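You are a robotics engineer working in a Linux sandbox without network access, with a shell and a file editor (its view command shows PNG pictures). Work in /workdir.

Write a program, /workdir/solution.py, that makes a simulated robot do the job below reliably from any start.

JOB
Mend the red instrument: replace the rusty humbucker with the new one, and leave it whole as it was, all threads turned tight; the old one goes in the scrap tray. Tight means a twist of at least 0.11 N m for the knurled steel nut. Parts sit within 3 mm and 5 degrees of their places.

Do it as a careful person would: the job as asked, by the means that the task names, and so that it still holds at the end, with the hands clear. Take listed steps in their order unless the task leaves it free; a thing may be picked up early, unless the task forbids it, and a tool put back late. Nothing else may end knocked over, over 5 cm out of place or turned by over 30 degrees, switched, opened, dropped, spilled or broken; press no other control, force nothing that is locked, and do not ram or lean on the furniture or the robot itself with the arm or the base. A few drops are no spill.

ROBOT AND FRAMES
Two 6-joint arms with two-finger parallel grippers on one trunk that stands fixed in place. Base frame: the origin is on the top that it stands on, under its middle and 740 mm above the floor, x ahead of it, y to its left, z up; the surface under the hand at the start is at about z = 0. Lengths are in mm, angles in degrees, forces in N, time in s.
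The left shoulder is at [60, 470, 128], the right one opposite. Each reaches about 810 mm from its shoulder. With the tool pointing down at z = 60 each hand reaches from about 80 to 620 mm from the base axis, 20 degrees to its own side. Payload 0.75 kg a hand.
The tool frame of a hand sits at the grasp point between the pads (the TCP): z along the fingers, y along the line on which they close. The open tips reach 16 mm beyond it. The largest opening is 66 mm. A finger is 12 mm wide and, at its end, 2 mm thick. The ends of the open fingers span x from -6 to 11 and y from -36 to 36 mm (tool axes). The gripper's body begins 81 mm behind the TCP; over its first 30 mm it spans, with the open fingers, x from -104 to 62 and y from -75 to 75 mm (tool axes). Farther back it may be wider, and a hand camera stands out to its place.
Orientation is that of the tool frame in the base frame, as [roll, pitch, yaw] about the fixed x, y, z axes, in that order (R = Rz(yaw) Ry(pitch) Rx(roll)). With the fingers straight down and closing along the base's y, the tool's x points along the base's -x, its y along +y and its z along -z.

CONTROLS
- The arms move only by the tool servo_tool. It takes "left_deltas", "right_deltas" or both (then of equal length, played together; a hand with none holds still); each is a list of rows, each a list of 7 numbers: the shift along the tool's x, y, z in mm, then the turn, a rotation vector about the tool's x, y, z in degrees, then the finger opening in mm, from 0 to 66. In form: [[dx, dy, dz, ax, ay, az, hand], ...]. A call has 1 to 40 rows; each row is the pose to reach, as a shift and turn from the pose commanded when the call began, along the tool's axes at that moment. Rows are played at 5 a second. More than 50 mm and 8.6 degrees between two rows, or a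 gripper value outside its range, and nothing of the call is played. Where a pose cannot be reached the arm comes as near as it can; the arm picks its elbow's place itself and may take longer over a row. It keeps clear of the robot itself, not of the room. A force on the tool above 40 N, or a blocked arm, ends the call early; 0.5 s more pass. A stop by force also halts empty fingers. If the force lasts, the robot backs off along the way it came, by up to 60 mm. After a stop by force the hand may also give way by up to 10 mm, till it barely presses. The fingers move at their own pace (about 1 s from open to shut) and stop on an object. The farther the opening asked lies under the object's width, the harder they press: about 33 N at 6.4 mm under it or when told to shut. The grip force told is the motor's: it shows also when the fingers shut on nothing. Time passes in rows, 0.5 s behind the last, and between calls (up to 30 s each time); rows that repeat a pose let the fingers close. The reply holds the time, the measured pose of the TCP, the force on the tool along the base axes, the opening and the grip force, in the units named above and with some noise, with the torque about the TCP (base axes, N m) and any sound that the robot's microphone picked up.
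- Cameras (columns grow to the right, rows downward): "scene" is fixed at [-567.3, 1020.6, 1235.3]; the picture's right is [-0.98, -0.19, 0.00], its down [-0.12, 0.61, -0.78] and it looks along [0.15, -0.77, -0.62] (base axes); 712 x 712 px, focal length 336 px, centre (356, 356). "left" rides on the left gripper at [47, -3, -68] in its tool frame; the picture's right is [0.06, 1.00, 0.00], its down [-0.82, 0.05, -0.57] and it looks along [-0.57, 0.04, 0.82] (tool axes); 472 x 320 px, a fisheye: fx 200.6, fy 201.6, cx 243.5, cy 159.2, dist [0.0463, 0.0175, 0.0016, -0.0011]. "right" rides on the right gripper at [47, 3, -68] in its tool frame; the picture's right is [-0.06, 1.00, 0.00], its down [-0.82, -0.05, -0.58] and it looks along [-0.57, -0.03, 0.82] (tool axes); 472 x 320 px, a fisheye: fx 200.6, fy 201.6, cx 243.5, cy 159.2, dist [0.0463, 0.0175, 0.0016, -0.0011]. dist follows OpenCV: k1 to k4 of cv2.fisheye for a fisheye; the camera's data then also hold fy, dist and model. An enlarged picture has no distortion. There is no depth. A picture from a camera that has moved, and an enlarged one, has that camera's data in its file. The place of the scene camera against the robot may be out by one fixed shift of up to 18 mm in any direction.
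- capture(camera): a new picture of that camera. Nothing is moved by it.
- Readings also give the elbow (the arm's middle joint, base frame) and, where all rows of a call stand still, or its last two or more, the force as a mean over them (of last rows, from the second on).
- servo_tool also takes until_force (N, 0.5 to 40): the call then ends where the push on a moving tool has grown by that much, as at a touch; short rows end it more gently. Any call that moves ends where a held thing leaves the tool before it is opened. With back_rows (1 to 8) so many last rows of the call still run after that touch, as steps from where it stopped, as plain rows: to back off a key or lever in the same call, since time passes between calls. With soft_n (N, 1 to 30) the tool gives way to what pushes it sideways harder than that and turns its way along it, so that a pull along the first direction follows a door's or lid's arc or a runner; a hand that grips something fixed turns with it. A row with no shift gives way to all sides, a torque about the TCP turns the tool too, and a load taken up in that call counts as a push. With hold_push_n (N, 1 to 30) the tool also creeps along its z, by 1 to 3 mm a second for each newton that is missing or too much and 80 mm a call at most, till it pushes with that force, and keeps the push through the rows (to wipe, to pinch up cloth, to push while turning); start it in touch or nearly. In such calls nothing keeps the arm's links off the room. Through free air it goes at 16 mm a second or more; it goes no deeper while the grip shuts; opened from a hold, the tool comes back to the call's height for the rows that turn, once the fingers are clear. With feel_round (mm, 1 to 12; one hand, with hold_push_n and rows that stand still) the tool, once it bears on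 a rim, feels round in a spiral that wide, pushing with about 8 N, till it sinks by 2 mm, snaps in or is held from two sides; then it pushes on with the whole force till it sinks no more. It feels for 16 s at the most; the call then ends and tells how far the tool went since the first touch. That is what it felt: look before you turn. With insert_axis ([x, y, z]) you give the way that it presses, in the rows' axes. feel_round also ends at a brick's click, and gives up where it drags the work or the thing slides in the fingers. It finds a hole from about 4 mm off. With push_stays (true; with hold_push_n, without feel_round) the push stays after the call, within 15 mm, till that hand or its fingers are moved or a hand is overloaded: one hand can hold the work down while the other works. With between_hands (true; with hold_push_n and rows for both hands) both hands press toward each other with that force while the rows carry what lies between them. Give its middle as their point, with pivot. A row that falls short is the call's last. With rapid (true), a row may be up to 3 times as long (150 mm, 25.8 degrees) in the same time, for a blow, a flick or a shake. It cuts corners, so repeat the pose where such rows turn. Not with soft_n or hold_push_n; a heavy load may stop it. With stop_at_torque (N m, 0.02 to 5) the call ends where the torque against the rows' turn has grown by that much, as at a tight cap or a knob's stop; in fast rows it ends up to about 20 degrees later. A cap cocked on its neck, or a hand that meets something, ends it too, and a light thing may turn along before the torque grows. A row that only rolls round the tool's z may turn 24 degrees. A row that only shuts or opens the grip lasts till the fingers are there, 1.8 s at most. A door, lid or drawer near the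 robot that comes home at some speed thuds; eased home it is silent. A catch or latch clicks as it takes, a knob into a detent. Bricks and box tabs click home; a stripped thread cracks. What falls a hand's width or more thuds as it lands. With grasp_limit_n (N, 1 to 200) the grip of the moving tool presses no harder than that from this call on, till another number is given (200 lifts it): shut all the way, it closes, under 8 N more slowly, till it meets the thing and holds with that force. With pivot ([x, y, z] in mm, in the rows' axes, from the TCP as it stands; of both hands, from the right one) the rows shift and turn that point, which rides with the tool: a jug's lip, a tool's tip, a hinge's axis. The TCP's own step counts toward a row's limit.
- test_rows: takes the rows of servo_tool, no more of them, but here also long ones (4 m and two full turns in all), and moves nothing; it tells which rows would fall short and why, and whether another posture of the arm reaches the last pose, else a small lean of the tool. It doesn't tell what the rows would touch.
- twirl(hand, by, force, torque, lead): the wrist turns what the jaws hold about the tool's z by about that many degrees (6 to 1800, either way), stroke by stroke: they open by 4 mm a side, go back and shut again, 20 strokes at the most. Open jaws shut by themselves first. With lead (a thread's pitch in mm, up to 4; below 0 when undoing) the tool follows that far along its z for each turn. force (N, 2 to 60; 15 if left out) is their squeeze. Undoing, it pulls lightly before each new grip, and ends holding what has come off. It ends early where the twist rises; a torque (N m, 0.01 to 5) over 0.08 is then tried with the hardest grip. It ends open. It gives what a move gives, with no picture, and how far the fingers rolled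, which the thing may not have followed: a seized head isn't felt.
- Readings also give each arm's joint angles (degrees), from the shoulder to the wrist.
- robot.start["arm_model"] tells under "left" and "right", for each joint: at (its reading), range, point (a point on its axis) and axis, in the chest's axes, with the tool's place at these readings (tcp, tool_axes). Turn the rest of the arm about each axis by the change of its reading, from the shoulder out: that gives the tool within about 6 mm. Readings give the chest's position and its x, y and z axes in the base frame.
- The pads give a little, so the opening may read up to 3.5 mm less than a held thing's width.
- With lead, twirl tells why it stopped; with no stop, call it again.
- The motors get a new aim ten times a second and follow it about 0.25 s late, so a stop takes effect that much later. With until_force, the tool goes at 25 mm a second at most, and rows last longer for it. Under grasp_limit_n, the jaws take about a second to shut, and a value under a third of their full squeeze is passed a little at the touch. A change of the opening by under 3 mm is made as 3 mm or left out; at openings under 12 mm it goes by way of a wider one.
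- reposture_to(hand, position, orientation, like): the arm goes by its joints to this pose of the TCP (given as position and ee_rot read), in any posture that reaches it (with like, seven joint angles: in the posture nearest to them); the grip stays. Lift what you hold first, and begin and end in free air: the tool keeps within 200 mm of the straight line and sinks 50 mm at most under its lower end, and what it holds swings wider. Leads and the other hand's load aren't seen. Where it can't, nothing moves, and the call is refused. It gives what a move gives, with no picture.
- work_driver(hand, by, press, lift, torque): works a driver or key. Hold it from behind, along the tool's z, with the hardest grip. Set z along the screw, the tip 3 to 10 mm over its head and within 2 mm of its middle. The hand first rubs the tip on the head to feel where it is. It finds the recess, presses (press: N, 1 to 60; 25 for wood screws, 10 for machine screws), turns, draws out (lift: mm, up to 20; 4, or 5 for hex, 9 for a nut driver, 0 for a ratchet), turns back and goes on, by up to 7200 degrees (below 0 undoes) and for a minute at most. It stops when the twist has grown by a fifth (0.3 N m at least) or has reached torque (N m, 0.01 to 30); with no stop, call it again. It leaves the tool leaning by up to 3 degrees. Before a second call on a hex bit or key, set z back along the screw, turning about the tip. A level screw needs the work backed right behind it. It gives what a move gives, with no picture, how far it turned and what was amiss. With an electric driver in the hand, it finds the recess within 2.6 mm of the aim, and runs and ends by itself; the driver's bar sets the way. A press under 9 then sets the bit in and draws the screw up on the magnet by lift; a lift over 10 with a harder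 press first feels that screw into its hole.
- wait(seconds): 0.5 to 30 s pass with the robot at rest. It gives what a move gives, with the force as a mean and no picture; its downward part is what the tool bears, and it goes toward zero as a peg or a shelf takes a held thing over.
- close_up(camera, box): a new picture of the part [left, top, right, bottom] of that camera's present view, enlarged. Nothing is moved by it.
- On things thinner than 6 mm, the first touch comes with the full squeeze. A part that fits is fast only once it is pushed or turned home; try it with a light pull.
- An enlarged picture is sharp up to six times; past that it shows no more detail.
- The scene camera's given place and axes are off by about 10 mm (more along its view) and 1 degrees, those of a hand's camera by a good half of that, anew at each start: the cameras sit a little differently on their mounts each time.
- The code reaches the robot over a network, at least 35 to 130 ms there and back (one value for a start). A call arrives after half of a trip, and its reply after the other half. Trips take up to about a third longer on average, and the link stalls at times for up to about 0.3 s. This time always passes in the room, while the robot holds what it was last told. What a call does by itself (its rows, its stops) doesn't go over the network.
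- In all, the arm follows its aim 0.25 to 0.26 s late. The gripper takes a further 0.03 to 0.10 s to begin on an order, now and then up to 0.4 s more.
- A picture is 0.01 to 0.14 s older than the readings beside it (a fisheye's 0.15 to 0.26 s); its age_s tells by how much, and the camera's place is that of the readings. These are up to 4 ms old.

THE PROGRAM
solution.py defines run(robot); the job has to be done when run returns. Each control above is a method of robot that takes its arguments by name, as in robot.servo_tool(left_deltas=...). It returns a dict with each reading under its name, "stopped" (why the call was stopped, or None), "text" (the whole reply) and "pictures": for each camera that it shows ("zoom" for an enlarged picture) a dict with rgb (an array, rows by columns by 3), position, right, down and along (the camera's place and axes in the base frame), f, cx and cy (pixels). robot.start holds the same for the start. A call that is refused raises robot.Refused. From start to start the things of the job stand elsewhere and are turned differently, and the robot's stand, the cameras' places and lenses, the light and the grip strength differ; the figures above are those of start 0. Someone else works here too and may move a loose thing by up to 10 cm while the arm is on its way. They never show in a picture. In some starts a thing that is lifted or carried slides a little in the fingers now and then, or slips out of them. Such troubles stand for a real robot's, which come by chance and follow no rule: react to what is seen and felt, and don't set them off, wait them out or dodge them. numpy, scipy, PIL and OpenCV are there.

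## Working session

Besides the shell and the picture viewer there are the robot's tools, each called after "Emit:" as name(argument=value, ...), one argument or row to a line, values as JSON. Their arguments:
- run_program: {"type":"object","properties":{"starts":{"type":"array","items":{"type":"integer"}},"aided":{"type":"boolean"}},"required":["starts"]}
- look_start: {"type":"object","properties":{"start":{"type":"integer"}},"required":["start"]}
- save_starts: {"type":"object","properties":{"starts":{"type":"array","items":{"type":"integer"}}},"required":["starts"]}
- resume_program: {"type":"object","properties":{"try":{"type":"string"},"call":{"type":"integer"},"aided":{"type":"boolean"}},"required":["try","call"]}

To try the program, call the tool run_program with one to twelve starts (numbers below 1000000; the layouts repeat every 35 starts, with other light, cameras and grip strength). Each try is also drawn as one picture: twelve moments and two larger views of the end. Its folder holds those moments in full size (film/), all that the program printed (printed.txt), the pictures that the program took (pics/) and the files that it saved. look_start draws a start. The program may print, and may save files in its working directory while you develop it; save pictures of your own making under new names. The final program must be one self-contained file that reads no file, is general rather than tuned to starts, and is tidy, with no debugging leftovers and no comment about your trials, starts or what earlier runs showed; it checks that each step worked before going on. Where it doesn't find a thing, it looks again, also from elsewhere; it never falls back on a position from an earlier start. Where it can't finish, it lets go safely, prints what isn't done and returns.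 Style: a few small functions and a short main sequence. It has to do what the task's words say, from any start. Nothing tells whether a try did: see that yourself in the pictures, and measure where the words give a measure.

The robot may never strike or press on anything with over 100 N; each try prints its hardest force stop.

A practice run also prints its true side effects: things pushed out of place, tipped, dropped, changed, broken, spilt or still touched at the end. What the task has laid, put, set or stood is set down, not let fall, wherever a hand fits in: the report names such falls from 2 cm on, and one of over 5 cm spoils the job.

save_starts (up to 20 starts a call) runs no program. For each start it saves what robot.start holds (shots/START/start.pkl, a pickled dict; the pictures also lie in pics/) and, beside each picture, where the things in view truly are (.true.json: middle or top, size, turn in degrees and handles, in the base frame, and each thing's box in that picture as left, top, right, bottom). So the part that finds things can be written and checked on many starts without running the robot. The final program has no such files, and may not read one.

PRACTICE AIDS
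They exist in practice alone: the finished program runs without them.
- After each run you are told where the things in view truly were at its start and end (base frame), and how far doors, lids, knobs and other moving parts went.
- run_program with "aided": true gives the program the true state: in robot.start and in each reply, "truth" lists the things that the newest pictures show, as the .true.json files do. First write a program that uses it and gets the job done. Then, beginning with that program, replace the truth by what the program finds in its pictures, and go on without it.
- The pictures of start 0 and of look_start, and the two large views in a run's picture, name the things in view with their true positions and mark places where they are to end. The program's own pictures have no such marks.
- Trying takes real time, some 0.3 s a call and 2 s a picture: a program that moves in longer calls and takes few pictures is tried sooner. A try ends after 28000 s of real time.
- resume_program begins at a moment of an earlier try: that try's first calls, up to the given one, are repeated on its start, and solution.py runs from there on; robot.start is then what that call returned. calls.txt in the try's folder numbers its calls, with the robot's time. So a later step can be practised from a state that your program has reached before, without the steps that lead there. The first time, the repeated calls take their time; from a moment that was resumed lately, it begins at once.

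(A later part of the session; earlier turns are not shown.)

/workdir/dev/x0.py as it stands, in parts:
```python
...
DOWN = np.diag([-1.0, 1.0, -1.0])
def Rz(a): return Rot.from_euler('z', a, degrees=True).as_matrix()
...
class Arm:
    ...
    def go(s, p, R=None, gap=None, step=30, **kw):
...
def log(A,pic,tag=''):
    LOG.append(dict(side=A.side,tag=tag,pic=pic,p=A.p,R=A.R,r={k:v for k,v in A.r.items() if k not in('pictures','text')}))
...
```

```bash
cd /workdir; cat > lm.py <<'E'
import pickle,sys,numpy as np,cv2
def grid(ims,cols,h=None,out='m.png',labels=None):
    if h: ims=[cv2.resize(i,(int(i.shape[1]*h/i.shape[0]),h),interpolation=cv2.INTER_AREA if h<i.shape[0] else cv2.INTER_CUBIC) for i in ims]
    W=max(i.shape[1] for i in ims);H=max(i.shape[0] for i in ims);rows=-(-len(ims)//cols)
    m=np.zeros((H*rows,W*cols,3),np.uint8)
    for k,i in enumerate(ims):
        i=np.ascontiguousarray(i).copy()
        cv2.putText(i,str(labels[k] if labels is not None else k),(3,14),0,.45,(255,255,0),1)
        m[k//cols*H:k//cols*H+i.shape[0],k%cols*W:k%cols*W+i.shape[1]]=i
    cv2.imwrite(out,m[...,::-1])
E
python3 -c "
from lm import *
L=pickle.load(open('runs/007_start3/log.pkl','rb'))
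w=[l for l in L if l['tag']=='wide']
grid([l['pic']['rgb'] for l in w[:20]],5,300)
print([ (l['pic']['f'],l['pic']['cx'],l['pic']['cy']) for l in w[:2]])
w=[l for l in L if l['tag'] in('gapz','side')]
print([ (l['pic']['f'],l['pic']['cx'],l['pic']['cy']) for l in w])
grid([l['pic']['rgb'] for l in w[:6]],3,472,'m2.png')
"
```

```text
[(285.9, 244.5, 360.0), (285.9, 244.5, 360.0)]
[(413.9, 237.2, 325.7), (609.3, 237.7, 353.4), (887.4, 238.2, 397.8), (1521.5, 239.9, 503.0), (1305.9, 266.5, 68.2), (1305.9, 266.5, 68.2), (200.6, 243.5, 159.2)]
```

View /workdir/m.png

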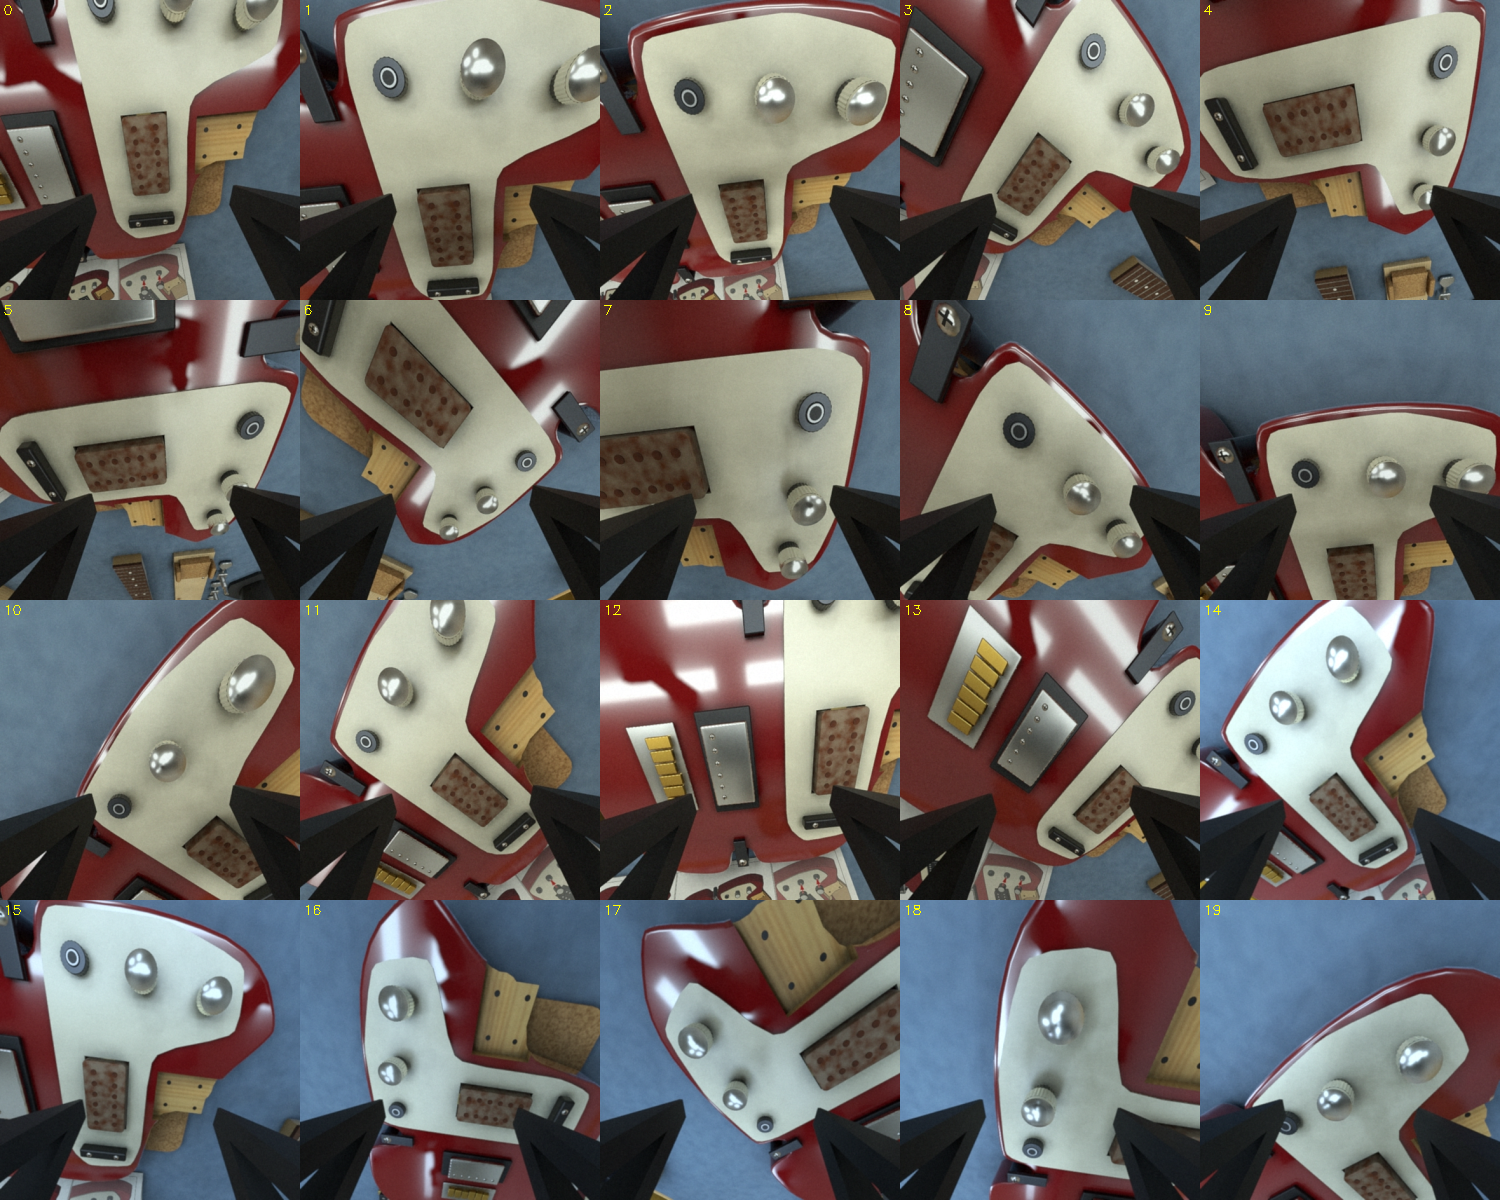

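View /workdir/m2.png

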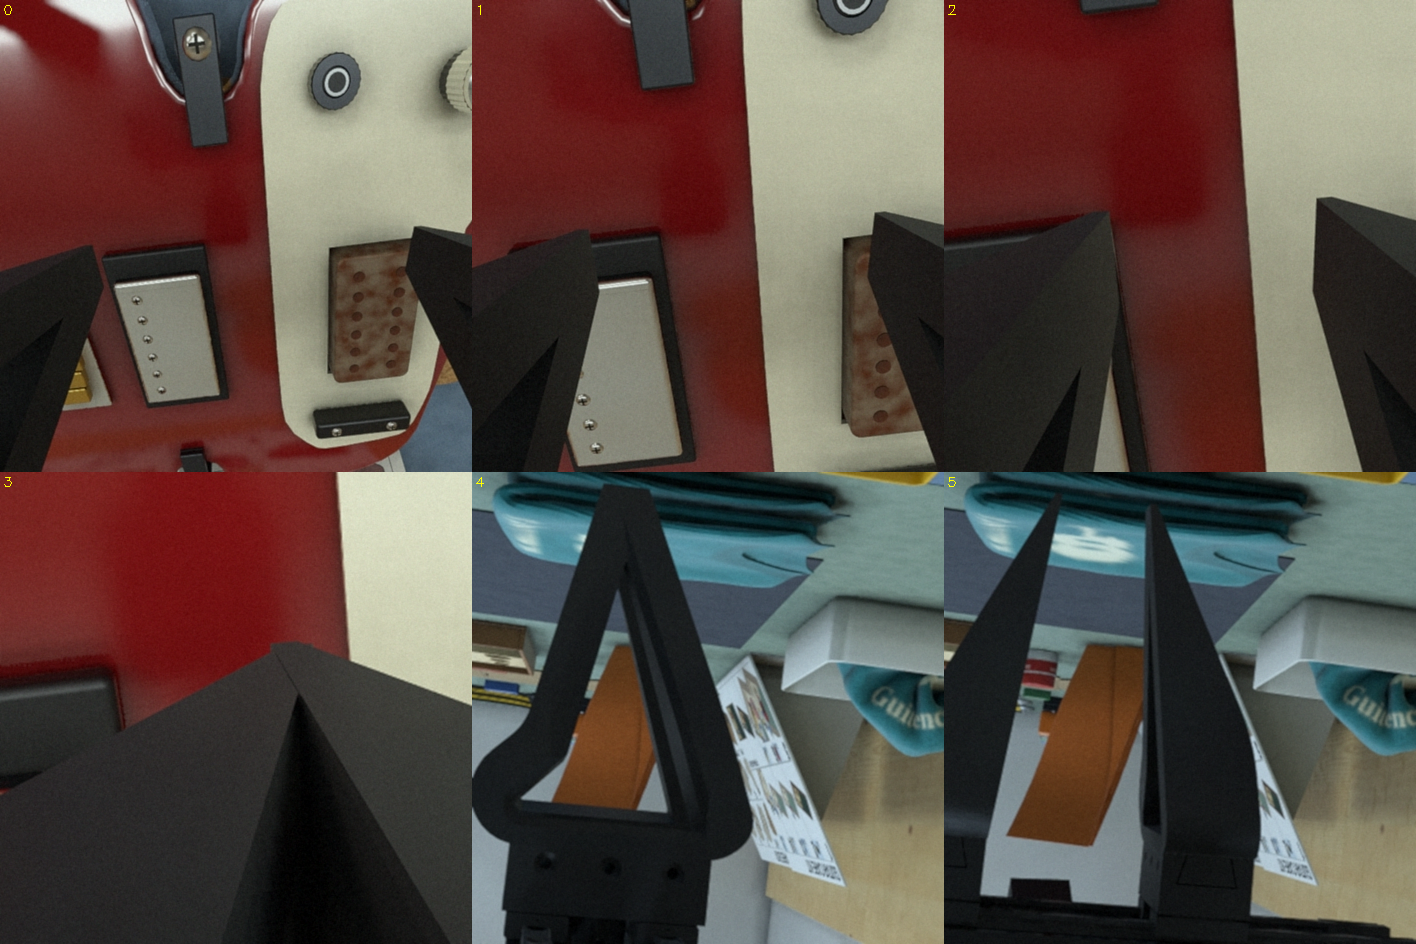

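```bash
cd /workdir; cat > geo.py <<'E'
import numpy as np, cv2, pickle
from scipy.spatial.transform import Rotation as Rot
from scipy.ndimage import map_coordinates, gaussian_filter1d
from scipy.optimize import least_squares
from lm import grid
np.set_printoptions(precision=2, suppress=True, linewidth=200)
def T(R,p):
    M=np.eye(4);M[:3,:3]=R;M[:3,3]=p;return M
def camT(pic):
    R=np.c_[pic['right'],pic['down'],pic['along']];u,_,vt=np.linalg.svd(R);return T(u@vt,pic['position'])
def project(pic,C,P):
    v=(np.asarray(P,float)-C[:3,3])@C[:3,:3]
    if 'dist' in pic:
        r=np.hypot(v[...,0],v[...,1])+1e-9;th=np.arctan2(r,v[...,2]);k=pic['dist'];td=th*(1+k[0]*th**2+k[1]*th**4+k[2]*th**6+k[3]*th**8)
        return np.stack([pic['cx']+pic['f']*td*v[...,0]/r,pic['cy']+pic['fy']*td*v[...,1]/r],-1)
    z=np.maximum(v[...,2],1e-3)
    return np.stack([pic['cx']+pic['f']*v[...,0]/z,pic['cy']+pic['f']*v[...,1]/z],-1)
def unproj(pic,C,uv,z):
    uv=np.asarray(uv,float)
    d=np.stack([(uv[...,0]-pic['cx'])/pic['f'],(uv[...,1]-pic['cy'])/pic['f'],np.ones(uv.shape[:-1])],-1)@C[:3,:3].T
    return C[:3,3]+d*((z-C[2,3])/d[...,2])[...,None]
def ortho(pic,C,z,x0,x1,y0,y1,s):
    xs=np.arange(x1,x0,-1/s);ys=np.arange(y1,y0,-1/s)
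    X,Y=np.meshgrid(xs,ys,indexing='ij')
    uv=project(pic,C,np.stack([X,Y,np.full_like(X,z)],-1)).astype(np.float32)
    return cv2.remap(pic['rgb'],uv[...,0],uv[...,1],cv2.INTER_CUBIC)
def pert(C,x):
    return T(Rot.from_rotvec(x[:3]).as_matrix()@C[:3,:3],C[:3,3]+x[3:6])
E
cat > b1.py <<'E'
from geo import *
L=pickle.load(open('runs/007_start3/log.pkl','rb'))
w=[l for l in L if l['tag']=='wide']
grid([ortho(l['pic'],camT(l['pic']),52,210,490,-90,130,1.3) for l in w[:18]],6)
E
python3 b1.py
```

```text
(no output)
```

View /workdir/m.png

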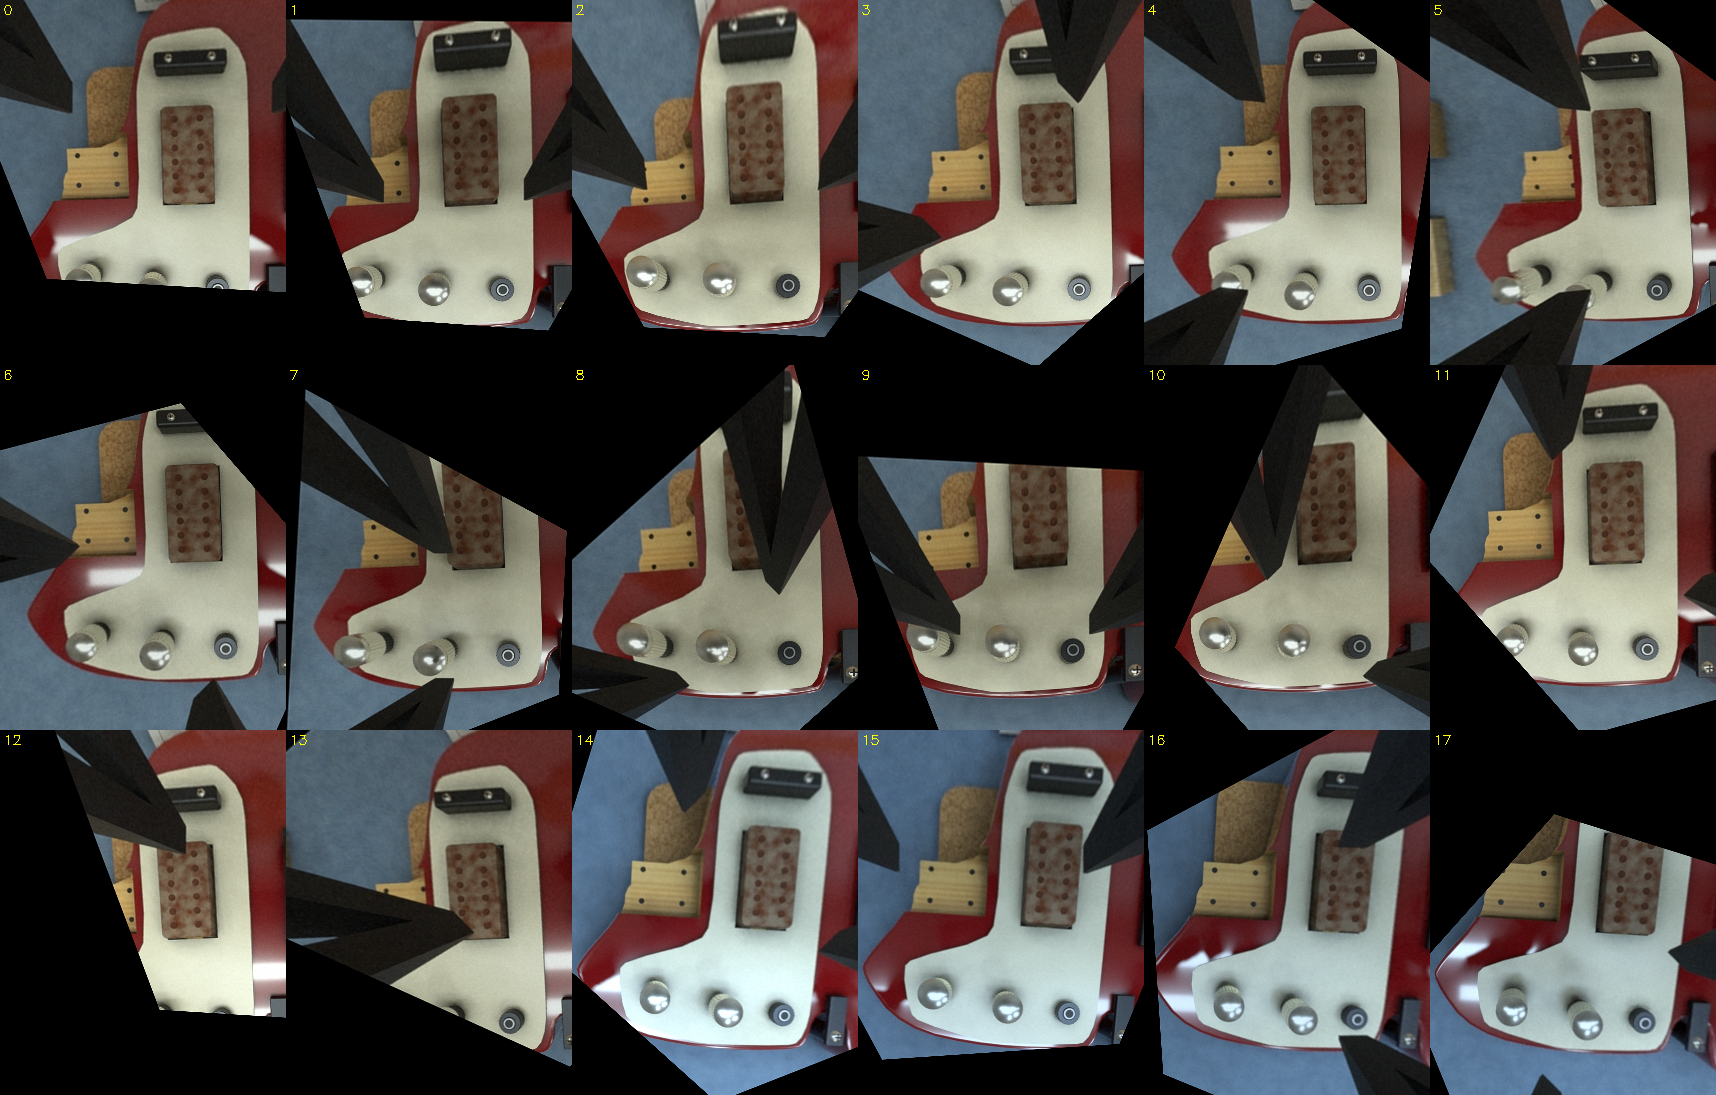

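```bash
cd /workdir; cat >> geo.py <<'E'
def edge_search(img,uv,nv,rng,step=0.5,sigma=1.0):
    """img float 2D; bright inside, nv points outward. returns offset along nv, strength"""
    s=np.arange(-rng-2,rng+2+1e-6,step)
    tv=np.c_[-nv[:,1],nv[:,0]]
    prof=0
    for t in(-1,0,1):
        q=uv[:,None]+nv[:,None]*s[None,:,None]+t*tv[:,None]
        prof=prof+map_coordinates(img,[q[...,1],q[...,0]],order=1,mode='nearest')/3
    g=-gaussian_filter1d(prof,sigma/step,axis=1,order=1,mode='nearest')/step
    m=int(2/step);k=np.argmax(g[:,m:-m],1)+m;i=np.arange(len(k))
    a,b,c=g[i,k-1],g[i,k],g[i,k+1]
    off=np.clip(0.5*(a-c)/(a-2*b+c-1e-9),-1,1)
    inside=prof[i,np.maximum(k-m-1,0)];outside=prof[i,np.minimum(k+m+1,len(s)-1)]
    return s[k]+off*step,b,inside,outside
def finger_mask(pic):
    rgb=pic['rgb'].astype(int);m=((rgb.max(2)<60)&(rgb.max(2)-rgb.min(2)<14)).astype(np.uint8)
    m=cv2.morphologyEx(m,cv2.MORPH_OPEN,np.ones((5,5),np.uint8))
    return cv2.dilate(m,np.ones((9,9),np.uint8))>0
E
cat > b2.py <<'E'
from geo import *
L=pickle.load(open('runs/007_start3/log.pkl','rb'))
w=[l for l in L if l['tag']=='wide']
def plate_contour(pic):
    rgb=cv2.GaussianBlur(pic['rgb'],(0,0),1).astype(float)
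    m=((rgb[...,1]>0.9*rgb[...,0])&(rgb[...,1]>rgb[...,2]*0.97)&(rgb[...,1]>100)).astype(np.uint8)
    m=cv2.morphologyEx(m,cv2.MORPH_OPEN,np.ones((5,5),np.uint8))
    c=max(cv2.findContours(m,cv2.RETR_EXTERNAL,cv2.CHAIN_APPROX_NONE)[0],key=cv2.contourArea)[:,0]
    return c
def resample(P,d):
    Q=np.r_[P,P[:1]];s=np.r_[0,np.cumsum(np.linalg.norm(np.diff(Q,axis=0),axis=1))]
    t=np.linspace(0,s[-1],int(s[-1]/d),endpoint=False);return np.c_[np.interp(t,s,Q[:,0]),np.interp(t,s,Q[:,1])]
pic=w[15]['pic'];c=plate_contour(pic)
P=unproj(pic,camT(pic),c,52)[:,:2]
P=resample(cv2.convexHull(P.astype(np.float32))[:,0] if 0 else P,0.5);P=gaussian_filter1d(P,4,axis=0,mode='wrap');P=resample(P,2.0)
if cv2.contourArea(P.astype(np.float32),True)<0:P=P[::-1]
P-= (P.max(0)+P.min(0))/2-[349,17]
def normals(P):
    t=np.roll(P,-1,0)-np.roll(P,1,0);t/=np.linalg.norm(t,axis=1)[:,None];return np.c_[t[:,1],-t[:,0]],t
def meas(l,C,P,rng):
    pic=l['pic'];n,t=normals(P);X=np.c_[P,np.full(len(P),52.)]
    uv=project(pic,C,X);tv=project(pic,C,X+np.c_[t,0*t[:,0]]*.1)-uv;tv/=np.linalg.norm(tv,axis=1)[:,None]
    nv=np.c_[tv[:,1],-tv[:,0]];sg=np.sign(((project(pic,C,X+np.c_[n,0*t[:,0]]*.1)-uv)*nv).sum(1));nv*=sg[:,None]
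    ok=(uv>4).all(1)&(uv<467).all(1)
    if 'g' not in l: l['g']=pic['rgb'][...,1].astype(float);l['fm']=finger_mask(pic)
    o,s,a,b=edge_search(l['g'],uv,nv,rng)
    q=uv+nv*o[:,None];qi=np.clip(q.round().astype(int),0,471)
    ok&=(s>8)&(a>95)&(b<0.6*a)&~l['fm'][qi[:,1],qi[:,0]]
    return np.nonzero(ok)[0],q[ok],nv[ok]
Cs=[camT(l['pic']) for l in w]
def fit(l,C,P,rngs):
    for rng in rngs:
        i,q,nv=meas(l,C,P,rng);X=np.c_[P[i],np.full(len(i),52.)]
        C0=camT(l['pic'])
        def f(x):
            D=pert(C,x)
            return np.r_[((project(l['pic'],D,X)-q)*nv).sum(1),Rot.from_matrix(D[:3,:3]@C0[:3,:3].T).as_rotvec(degrees=True)*rng/30,(D[:3,3]-C0[:3,3])*rng/100]
        r=least_squares(f,np.zeros(6),loss='cauchy',f_scale=rng/6,x_scale=[.01]*3+[1]*3);C=pert(C,r.x)
    return C,np.median(abs(r.fun)),len(i)
for k,l in enumerate(w):
    Cs[k],e,n=fit(l,Cs[k],P,[50,40,30,20,12,8,5,4]);print(k,round(e,2),n,end=' | ')
from scipy.sparse import lil_matrix
for it in range(6):
    M=[meas(l,C,P,[5,4,3,2,2,2][it]) for l,C in zip(w,Cs)];n,_=normals(P);N=len(P)
    def f(x):
        Q=P+n*x[-N:,None];out=[]
        for k,(i,q,nv) in enumerate(M):
            out.append(((project(w[k]['pic'],pert(Cs[k],x[6*k:6*k+6]),np.c_[Q[i],np.full(len(i),52.)])-q)*nv).sum(1))
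        return np.concatenate(out+[0.05*x[-N:]])
    x=np.zeros(6*len(w)+N)
    for _ in range(3):
        r=f(x);J=np.zeros((len(r),len(x)));rows=np.cumsum([0]+[len(m[0]) for m in M])
        for j in range(6):
            d=np.zeros_like(x);d[j:6*len(w):6]=1e-5;g=(f(x+d)-r)/1e-5
            for k in range(len(w)):J[rows[k]:rows[k+1],6*k+j]=g[rows[k]:rows[k+1]]
        d=np.zeros_like(x);d[-N:]=1e-4;g=(f(x+d)-r)/1e-4
        J[np.arange(len(r)),6*len(w)+np.concatenate([m[0] for m in M]+[np.arange(N)])]=g
        W=1/(1+(r/[1,.6,.4,.3,.3,.3][it])**2);W[-N:]=1
        x-=np.linalg.solve(J.T@(J*W[:,None])+1e-6*np.eye(len(x)),J.T@(W*r))
    P=P+n*x[-N:,None];Cs=[pert(C,x[6*k:6*k+6]) for k,C in enumerate(Cs)]
    if it<4: P=resample(gaussian_filter1d(P,.5,axis=0,mode='wrap'),2.0)
    print('\n',it,np.median(abs(f(x))),P.max(0)-P.min(0),end='')
pickle.dump((P,Cs),open('ba1.pkl','wb'))
ims=[]
for l,C in zip(w[:18],Cs):
    im=ortho(l['pic'],C,52,210,490,-90,130,1.3);ims.append(im)
grid(ims,6)
st=np.array([ortho(l['pic'],C,52,220,480,-80,110,4) for l,C in zip(w,Cs)]).astype(float);st[st.sum(-1)==0]=np.nan
med=np.nan_to_num(np.nanmedian(st,0)).astype(np.uint8)
for p in P: cv2.circle(med,(int(round((110-p[1])*4)),int(round((480-p[0])*4))),1,(0,0,255),-1)
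cv2.imwrite('m2.png',med[...,::-1])
E
time python3 b2.py 2>&1 | tail -12
```

```text
0 0.42 243 | 1 0.5 265 | 2 0.43 337 | 3 0.51 321 | 4 0.37 253 | 5 0.63 247 | 6 0.34 255 | 7 0.52 186 | 8 0.65 223 | 9 0.41 237 | 10 0.74 210 | 11 0.48 331 | 12 0.36 182 | 13 0.31 216 | 14 0.42 376 | 15 0.24 347 | 16 0.25 272 | 17 0.25 236 | 18 0.35 180 | 19 0.31 219 | 20 0.73 219 | Traceback (most recent call last):
  File "/workdir/b2.py", line 62, in <module>
    print('\n',it,np.median(abs(f(x))),P.max(0)-P.min(0),end='')
                                ~^^^
  File "/workdir/b2.py", line 46, in f
    Q=P+n*x[-N:,None];out=[]
      ~^~~~~~~~~~~~~~
ValueError: operands could not be broadcast together with shapes (539,2) (521,2) 
real	0m4.174s
user	0m4.391s
sys	0m0.195s
```

View /workdir/m2.png

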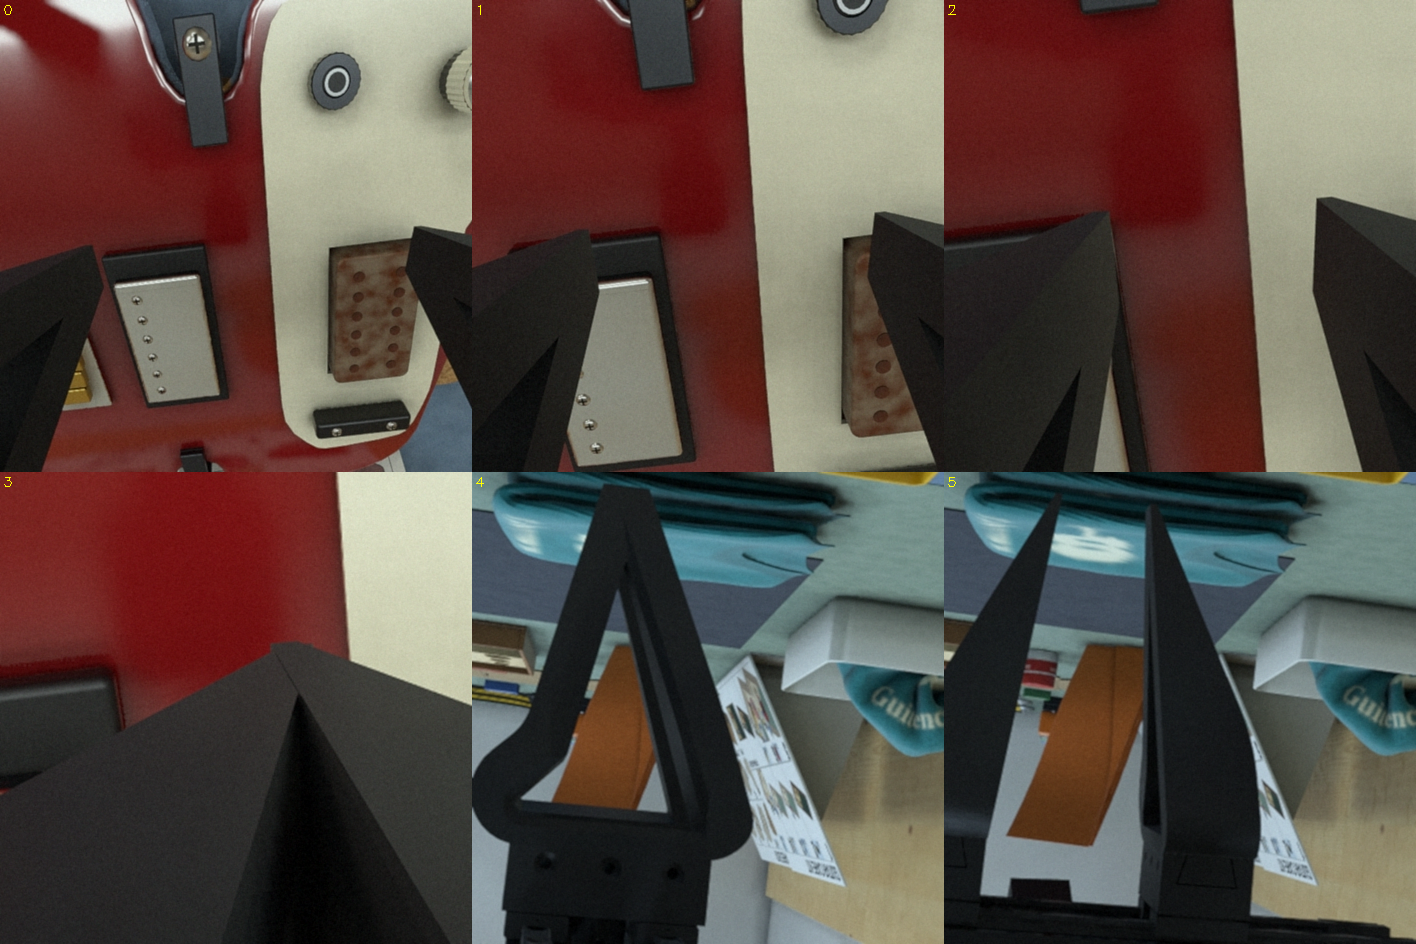

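```bash
cd /workdir; python3 - <<'E'
s=open('b2.py').read()
s=s.replace("m=((rgb[...,1]>0.9*rgb[...,0])&(rgb[...,1]>rgb[...,2]*0.97)&(rgb[...,1]>100)).astype(np.uint8)","m=((rgb[...,1]>0.9*rgb[...,0])&(rgb[...,1]>rgb[...,2]*0.92)&(rgb[...,1]>100)).astype(np.uint8)")
s=s.replace("    m=cv2.morphologyEx(m,cv2.MORPH_OPEN,np.ones((5,5),np.uint8))\n    c=","    m=cv2.morphologyEx(m,cv2.MORPH_OPEN,np.ones((5,5),np.uint8));m=cv2.morphologyEx(m,cv2.MORPH_CLOSE,cv2.getStructuringElement(2,(25,25)),borderValue=0)\n    c=")
s=s.replace("""    if it<4: P=resample(gaussian_filter1d(P,.5,axis=0,mode='wrap'),2.0)
    print('\\n',it,np.median(abs(f(x))),P.max(0)-P.min(0),end='')""","""    print('\\n',it,np.median(abs(r)),P.max(0)-P.min(0),N,end='')
    if it<4: P=resample(gaussian_filter1d(P,.5,axis=0,mode='wrap'),2.0)""")
s=s.replace("220,480,-80,110,4","225,475,-75,105,3").replace("(110-p[1])*4","(105-p[1])*3").replace("(480-p[0])*4","(475-p[0])*3")
open('b2.py','w').write(s)
E
time python3 b2.py 2>&1 | tail -12
```

```text
0 0.74 228 | 1 0.76 112 | 2 0.74 292 | 3 1.14 293 | 4 1.35 234 | 5 0.74 205 | 6 0.54 172 | 7 0.97 179 | 8 0.49 199 | 9 0.33 178 | 10 0.66 96 | 11 0.44 302 | 12 0.65 181 | 13 0.38 194 | 14 0.31 349 | 15 0.31 392 | 16 0.95 217 | 17 0.79 155 | 18 0.23 85 | 19 0.36 157 | 20 0.42 185 | 
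 0 0.37341593410942076 [285.09 160.37] 500
 1 0.27666004024087554 [287.04 160.36] 528
 2 0.1951972242504582 [290.55 160.55] 542
 3 0.12423966863452526 [288.36 160.79] 549
 4 0.09630029132399495 [287.03 160.55] 548
 5 0.07467073534251059 [286.98 160.55] 548
real	0m6.372s
user	0m6.868s
sys	0m0.739s
```

View /workdir/m2.png

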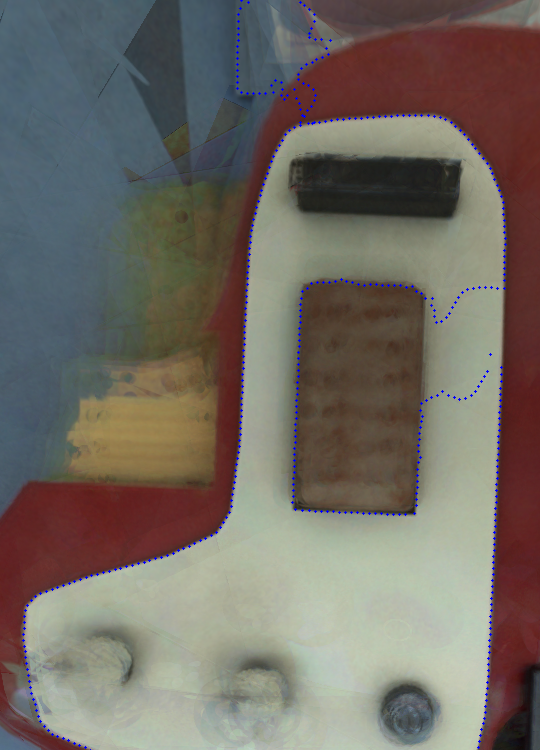

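```bash
cd /workdir; python3 - <<'E'
s=open('b2.py').read()
a=s.index("pic=w[15]['pic']");b=s.index("def normals")
s=s[:a]+'''_,Cs=pickle.load(open('ba1.pkl','rb'))
st=np.array([ortho(l['pic'],C,52,190,475,-75,115,3) for l,C in zip(w,Cs)]).astype(float);st[st.sum(-1)==0]=np.nan
med=np.nan_to_num(np.nanmedian(st,0)).astype(np.uint8)
m=((med[...,1]>110)&(med[...,1]>0.9*med[...,0])&(med[...,1]>0.92*med[...,2])).astype(np.uint8)
m=cv2.morphologyEx(m,cv2.MORPH_OPEN,np.ones((5,5),np.uint8))
c=max(cv2.findContours(m,cv2.RETR_EXTERNAL,cv2.CHAIN_APPROX_NONE)[0],key=cv2.contourArea)[:,0]
P=np.c_[475-c[:,1]/3,115-c[:,0]/3]
P=resample(P,0.5);P=gaussian_filter1d(P,4,axis=0,mode='wrap');P=resample(P,2.0)
if cv2.contourArea(P.astype(np.float32),True)<0:P=P[::-1]
'''+s[b:]
s=s.replace("Cs=[camT(l['pic']) for l in w]\n","").replace("[50,40,30,20,12,8,5,4]","[20,12,8,5,4]").replace("pickle.dump((P,Cs),open('ba1.pkl'","pickle.dump((P,Cs),open('ba2.pkl'")
s=s.replace("225,475,-75,105,3","200,460,-75,110,3").replace("(105-p[1])*3","(110-p[1])*3").replace("(475-p[0])*3","(460-p[0])*3")
open('b3.py','w').write(s)
E
time python3 b3.py 2>&1 | tail -12
```

```text
0 0.11 210 | 1 0.14 212 | 2 0.29 246 | 3 0.16 276 | 4 0.13 259 | 5 0.14 254 | 6 0.1 222 | 7 0.13 168 | 8 0.36 193 | 9 0.22 201 | 10 0.13 155 | 11 0.15 256 | 12 0.09 151 | 13 0.09 166 | 14 0.12 296 | 15 0.26 265 | 16 0.08 238 | 17 0.31 173 | 18 0.13 88 | 19 0.61 160 | 20 0.2 181 | 
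 0 0.08883573199054502 [224.78 159.39] 336
 1 0.07456768120045965 [224.76 159.52] 335
 2 0.06319989710564547 [224.69 159.44] 335
 3 0.056742867802577736 [224.65 159.57] 334
 4 0.05567350640042116 [224.62 159.57] 334
 5 0.05579305158084272 [224.62 159.49] 334
real	0m6.025s
user	0m5.767s
sys	0m1.206s
```

View /workdir/m2.png

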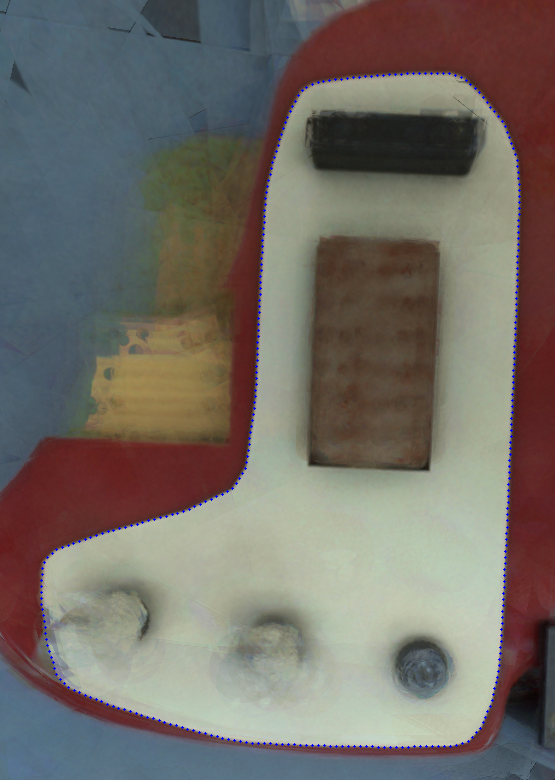

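```bash
cd /workdir; cat > b4.py <<'E'
from geo import *
L=pickle.load(open('runs/007_start3/log.pkl','rb'))
w=[l for l in L if l['tag']=='wide']
P,Cs=pickle.load(open('ba2.pkl','rb'))
def line_pts(A,B,out,z,views):
    res=[]
    for k in views:
        l=w[k];pic=l['pic'];C=Cs[k]
        X=np.c_[np.linspace(A,B,15),np.full(15,z)];uv=project(pic,C,X);nv=project(pic,C,X+np.r_[out,0]*.1)-uv;nv/=np.linalg.norm(nv,axis=1)[:,None]
        if not((uv>6).all() and (uv<465).all()):continue
        o,s,a,b=edge_search(pic['rgb'][...,1].astype(float),uv,nv,5)
        q=unproj(pic,C,uv+nv*o[:,None],z)[:,:2];ok=(s>10)&(a>90)
        if ok.sum()>12:res.append((k,q[ok]))
    return res
for A,B,out in[((305,5),(304,-31),(1,0)),((308,7),(372,4.5),(0,-1)),((308,-33),(372,-36),(0,1))]:
    for k,q in line_pts(A,B,out,52,range(21)):
        c=Cs[k][:3,3]
        if (c[:2]-np.array(A))@np.array(out)>-5: continue
        d=np.linalg.svd(q-q.mean(0))[2][0];print(k,q.mean(0),round(np.degrees(np.arctan2(d[1],d[0]))%90-90,2),end=' | ')
    print()
E
python3 b4.py
```

```text
1 [303.75 -13.  ] -2.5 | 2 [306.33 -13.  ] -0.47 | 3 [303.9 -13. ] -2.33 | 7 [303.74 -13.  ] -2.51 | 9 [303.7 -13. ] -2.54 | 10 [302.79 -10.43] -89.19 | 11 [303.75 -13.  ] -2.74 | 14 [303.87 -13.  ] -2.99 | 15 [304.53 -13.  ] -2.24 | 19 [301.24 -13.  ] -2.25 | 20 [303.78 -13.  ] -2.69 | 
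11 [340.     6.14] -2.43 | 14 [340.     5.86] -2.43 | 15 [340.     6.11] -2.18 | 16 [340.     5.94] -2.51 | 
3 [340.   -34.86] -2.58 | 5 [340.  -34.8] -2.46 | 12 [340.  -34.7] -2.37 | 13 [340.   -34.61] -2.36 | 
```

```bash
cd /workdir; cat > b5.py <<'E'
from geo import *
L=pickle.load(open('runs/007_start3/log.pkl','rb'))
w=[l for l in L if l['tag']=='wide']
P,Cs=pickle.load(open('ba2.pkl','rb'))
R=Rot.from_euler('z',2.45,degrees=True).as_matrix()
X=np.c_[P,np.zeros(len(P))]@R.T;sz=X.max(0)-X.min(0);print(sz,221/sz[0],151/sz[1])
s=(221+151)/(sz[0]+sz[1]);c=(X.max(0)+X.min(0))/2
def tf(p): return s*(R@(p-[0,0,52])-c)+[349,17,52]
P2=np.array([tf(np.r_[p,52]) for p in P])[:,:2];C2=[T(R@C[:3,:3],tf(C[:3,3])) for C in Cs]
pickle.dump((P2,C2),open('ba3.pkl','wb'))
print('window',tf(np.array([303.75,-13,52])),tf(np.array([340,6,52])),tf(np.array([340,-34.75,52])))
for k,(l,C) in enumerate(zip(w,C2)):
    C0=camT(l['pic']);Tl=T(l['R'],l['p']);Tt=C@np.linalg.inv(C0)@Tl
    print(k,l['side'][0],l['p'],np.array(l['r'][l['side']+'_joint angles']).round(0),'dcam',C[:3,3]-C0[:3,3],'dtcp',Tt[:3,3]-l['p'],'rot',Rot.from_matrix(C[:3,:3]@C0[:3,:3].T).as_rotvec(degrees=True))
E
python3 b5.py
```

```text
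[225.8  154.33   0.  ] 0.9787268765432167 0.9783945759781213
window [329.42 -12.81  52.  ] [364.07   7.29  52.  ] [365.77 -32.55  52.  ]
0 r [369.3  -8.8 165.9] [ 56.  53.   0.  17.  -0. 111.  56.] dcam [ 6.35 -6.29  0.03] dtcp [ 2.58 -4.04 -2.37] rot [ 2.69  2.92 -1.49]
1 r [327.7  -0.3 114.3] [60. 43.  0. 45. -0. 94. 60.] dcam [ 5.65 -4.89  0.93] dtcp [ 1.69 -3.55 -1.6 ] rot [ 2.54  3.05 -2.35]
2 r [300.7   1.4 134.3] [ 68.  31.   0.  64. -14.  79.  70.] dcam [ 9.66  3.21 -0.82] dtcp [ 6.45  0.44 -4.24] rot [-0.31  3.2  -2.31]
3 r [340.2 -11.8 161.7] [58. 39.  0. 43.  0. 96. 14.] dcam [ 6.14  0.73 -0.76] dtcp [ 3.45  1.72 -1.64] rot [ 1.82  3.22 -1.96]
4 r [340.5  15.5 158.2] [ 60.  55.   0.  13.   0. 111. -25.] dcam [ 4.66  3.85 -1.52] dtcp [ 2.51  5.49 -0.57] rot [ 1.5   2.78 -1.42]
5 r [340.9 -39.5 141.8] [ 54.  24.   0.  74.   9.  71. -39.] dcam [ 1.94  5.65 -0.52] dtcp [1.9  7.22 1.35] rot [ 1.79  2.98 -2.47]
6 r [319.8  -1.2 159.7] [ 61.  39.   0.  45.   0.  96. -74.] dcam [-2.99  3.52 -3.19] dtcp [-4.37  6.38 -0.9 ] rot [ 1.47  2.37 -2.07]
7 r [301.2   0.4 100.7] [ 63.  38.   0.  56.  -0.  86. -28.] dcam [ 1.29  4.3  -2.1 ] dtcp [ 0.12  5.99 -0.95] rot [ 1.47  2.74 -2.56]
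8 r [278.7   0.6 102.7] [65. 35.  0. 62. -0. 83. 20.] dcam [ 7.77  7.28 -0.19] dtcp [ 5.78  4.72 -2.29] rot [-0.91  2.74 -2.48]
9 r [278.7  -1.3 104.1] [65. 35.  0. 62.  0. 83. 65.] dcam [ 5.47 -3.49  1.43] dtcp [ 1.58 -2.71 -1.09] rot [ 2.35  3.12 -2.67]
10 r [280.   -0.4 109.9] [ 65.  35.   0.  61.  -0.  84. 110.] dcam [ 17.54  31.72 -10.37] dtcp [ 4.2  16.52 -5.26] rot [-10.61   6.96  -7.  ]
11 r [341.3  -0.3 159.6] [ 59.  43.   0.  37.   0.  99. 104.] dcam [ 2.06 -9.48  1.08] dtcp [-2.26 -6.77 -2.02] rot [ 3.06  2.59 -2.  ]
12 r [369.9 -88.1 159.2] [51. 28.  0. 63.  1. 90. 51.] dcam [ 6.47 -3.77 -0.45] dtcp [ 2.82 -2.23 -2.81] rot [ 2.64  2.92 -2.18]
13 r [369.3 -90.9 166.3] [51. 27.  0. 63.  0. 90.  6.] dcam [ 4.73  1.6  -2.1 ] dtcp [ 2.74  2.76 -2.55] rot [ 2.06  2.67 -2.24]
14 l [342.3  26.3 162.3] [58. 36.  0. 49. -0. 94. 12.] dcam [ 1.47  5.65 -2.13] dtcp [-1.67  5.29 -3.54] rot [-1.86  4.12  3.09]
15 l [340.8  28.3 155.2] [58. 37.  0. 49. -0. 95. 58.] dcam [ 1.    7.07 -2.74] dtcp [-3.61  6.3  -5.76] rot [-2.88  3.66  3.46]
16 l [330.4  22.1 158.3] [ 59.  36.   0.  49.   0.  95. -31.] dcam [ 3.1   6.51 -5.39] dtcp [ 0.55  4.51 -4.05] rot [-1.76  4.3   3.08]
17 l [299.7  19.1 146.3] [ 62.  32.   0.  58.  -0.  90. -73.] dcam [63.19 -5.84 10.56] dtcp [46.1   1.38 17.57] rot [ 4.84 13.9  -2.49]
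18 l [281.4  19.4 105.4] [ 64.  31.   0.  68.  -0.  81. -27.] dcam [32.36 -2.95  7.83] dtcp [33.39  1.48  5.  ] rot [3.39 2.94 5.83]
19 l [279.3  20.1 103.4] [64. 31.  0. 69.  0. 80. 19.] dcam [ 13.05  18.68 -11.11] dtcp [  4.64  11.05 -10.98] rot [-6.77  7.46  0.7 ]
20 l [279.5  20.3 105.1] [64. 31.  0. 69.  0. 80. 64.] dcam [ 0.78  4.   -0.25] dtcp [-4.24  5.31 -3.46] rot [-1.68  3.98  4.25]
```

```bash
cd /workdir; cat dev/x0.py > solution.py; cat >> solution.py <<'E'
def run(robot):
    L = Arm(robot,'left'); R = Arm(robot,'right')
    L.go([300,330,260], DOWN)
    R.go([330,-200,200], DOWN)
    R.go([270,15,120], Rz(60)@DOWN)
    def step(d,n=1,extra=0):
        dl=R.R.T@np.array(d,float); p0=R.p; R0=R.R
        rows=[[*map(float,dl*(k+1)/n),0,0,0,66] for k in range(n)]
        R.r=robot.servo_tool(right_deltas=rows+[rows[-1]]*extra)
        print(d,'moved',R.p-p0,'rot',Rot.from_matrix(R.R@R0.T).as_rotvec(degrees=True),'F',R.r['right_ft_force'],R.r['time_s'])
    for i in range(3): step([0,0,0])
    for ax in range(3):
        e=np.eye(3)[ax]
        for s in [1,1,1,2,2,2,2,-1,-1,-2,-2,-2,-2,-2,-2,-2]: step(e*s)
        print()
    step([0,0,0],1,10)
E
```

```text
(no output)
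```

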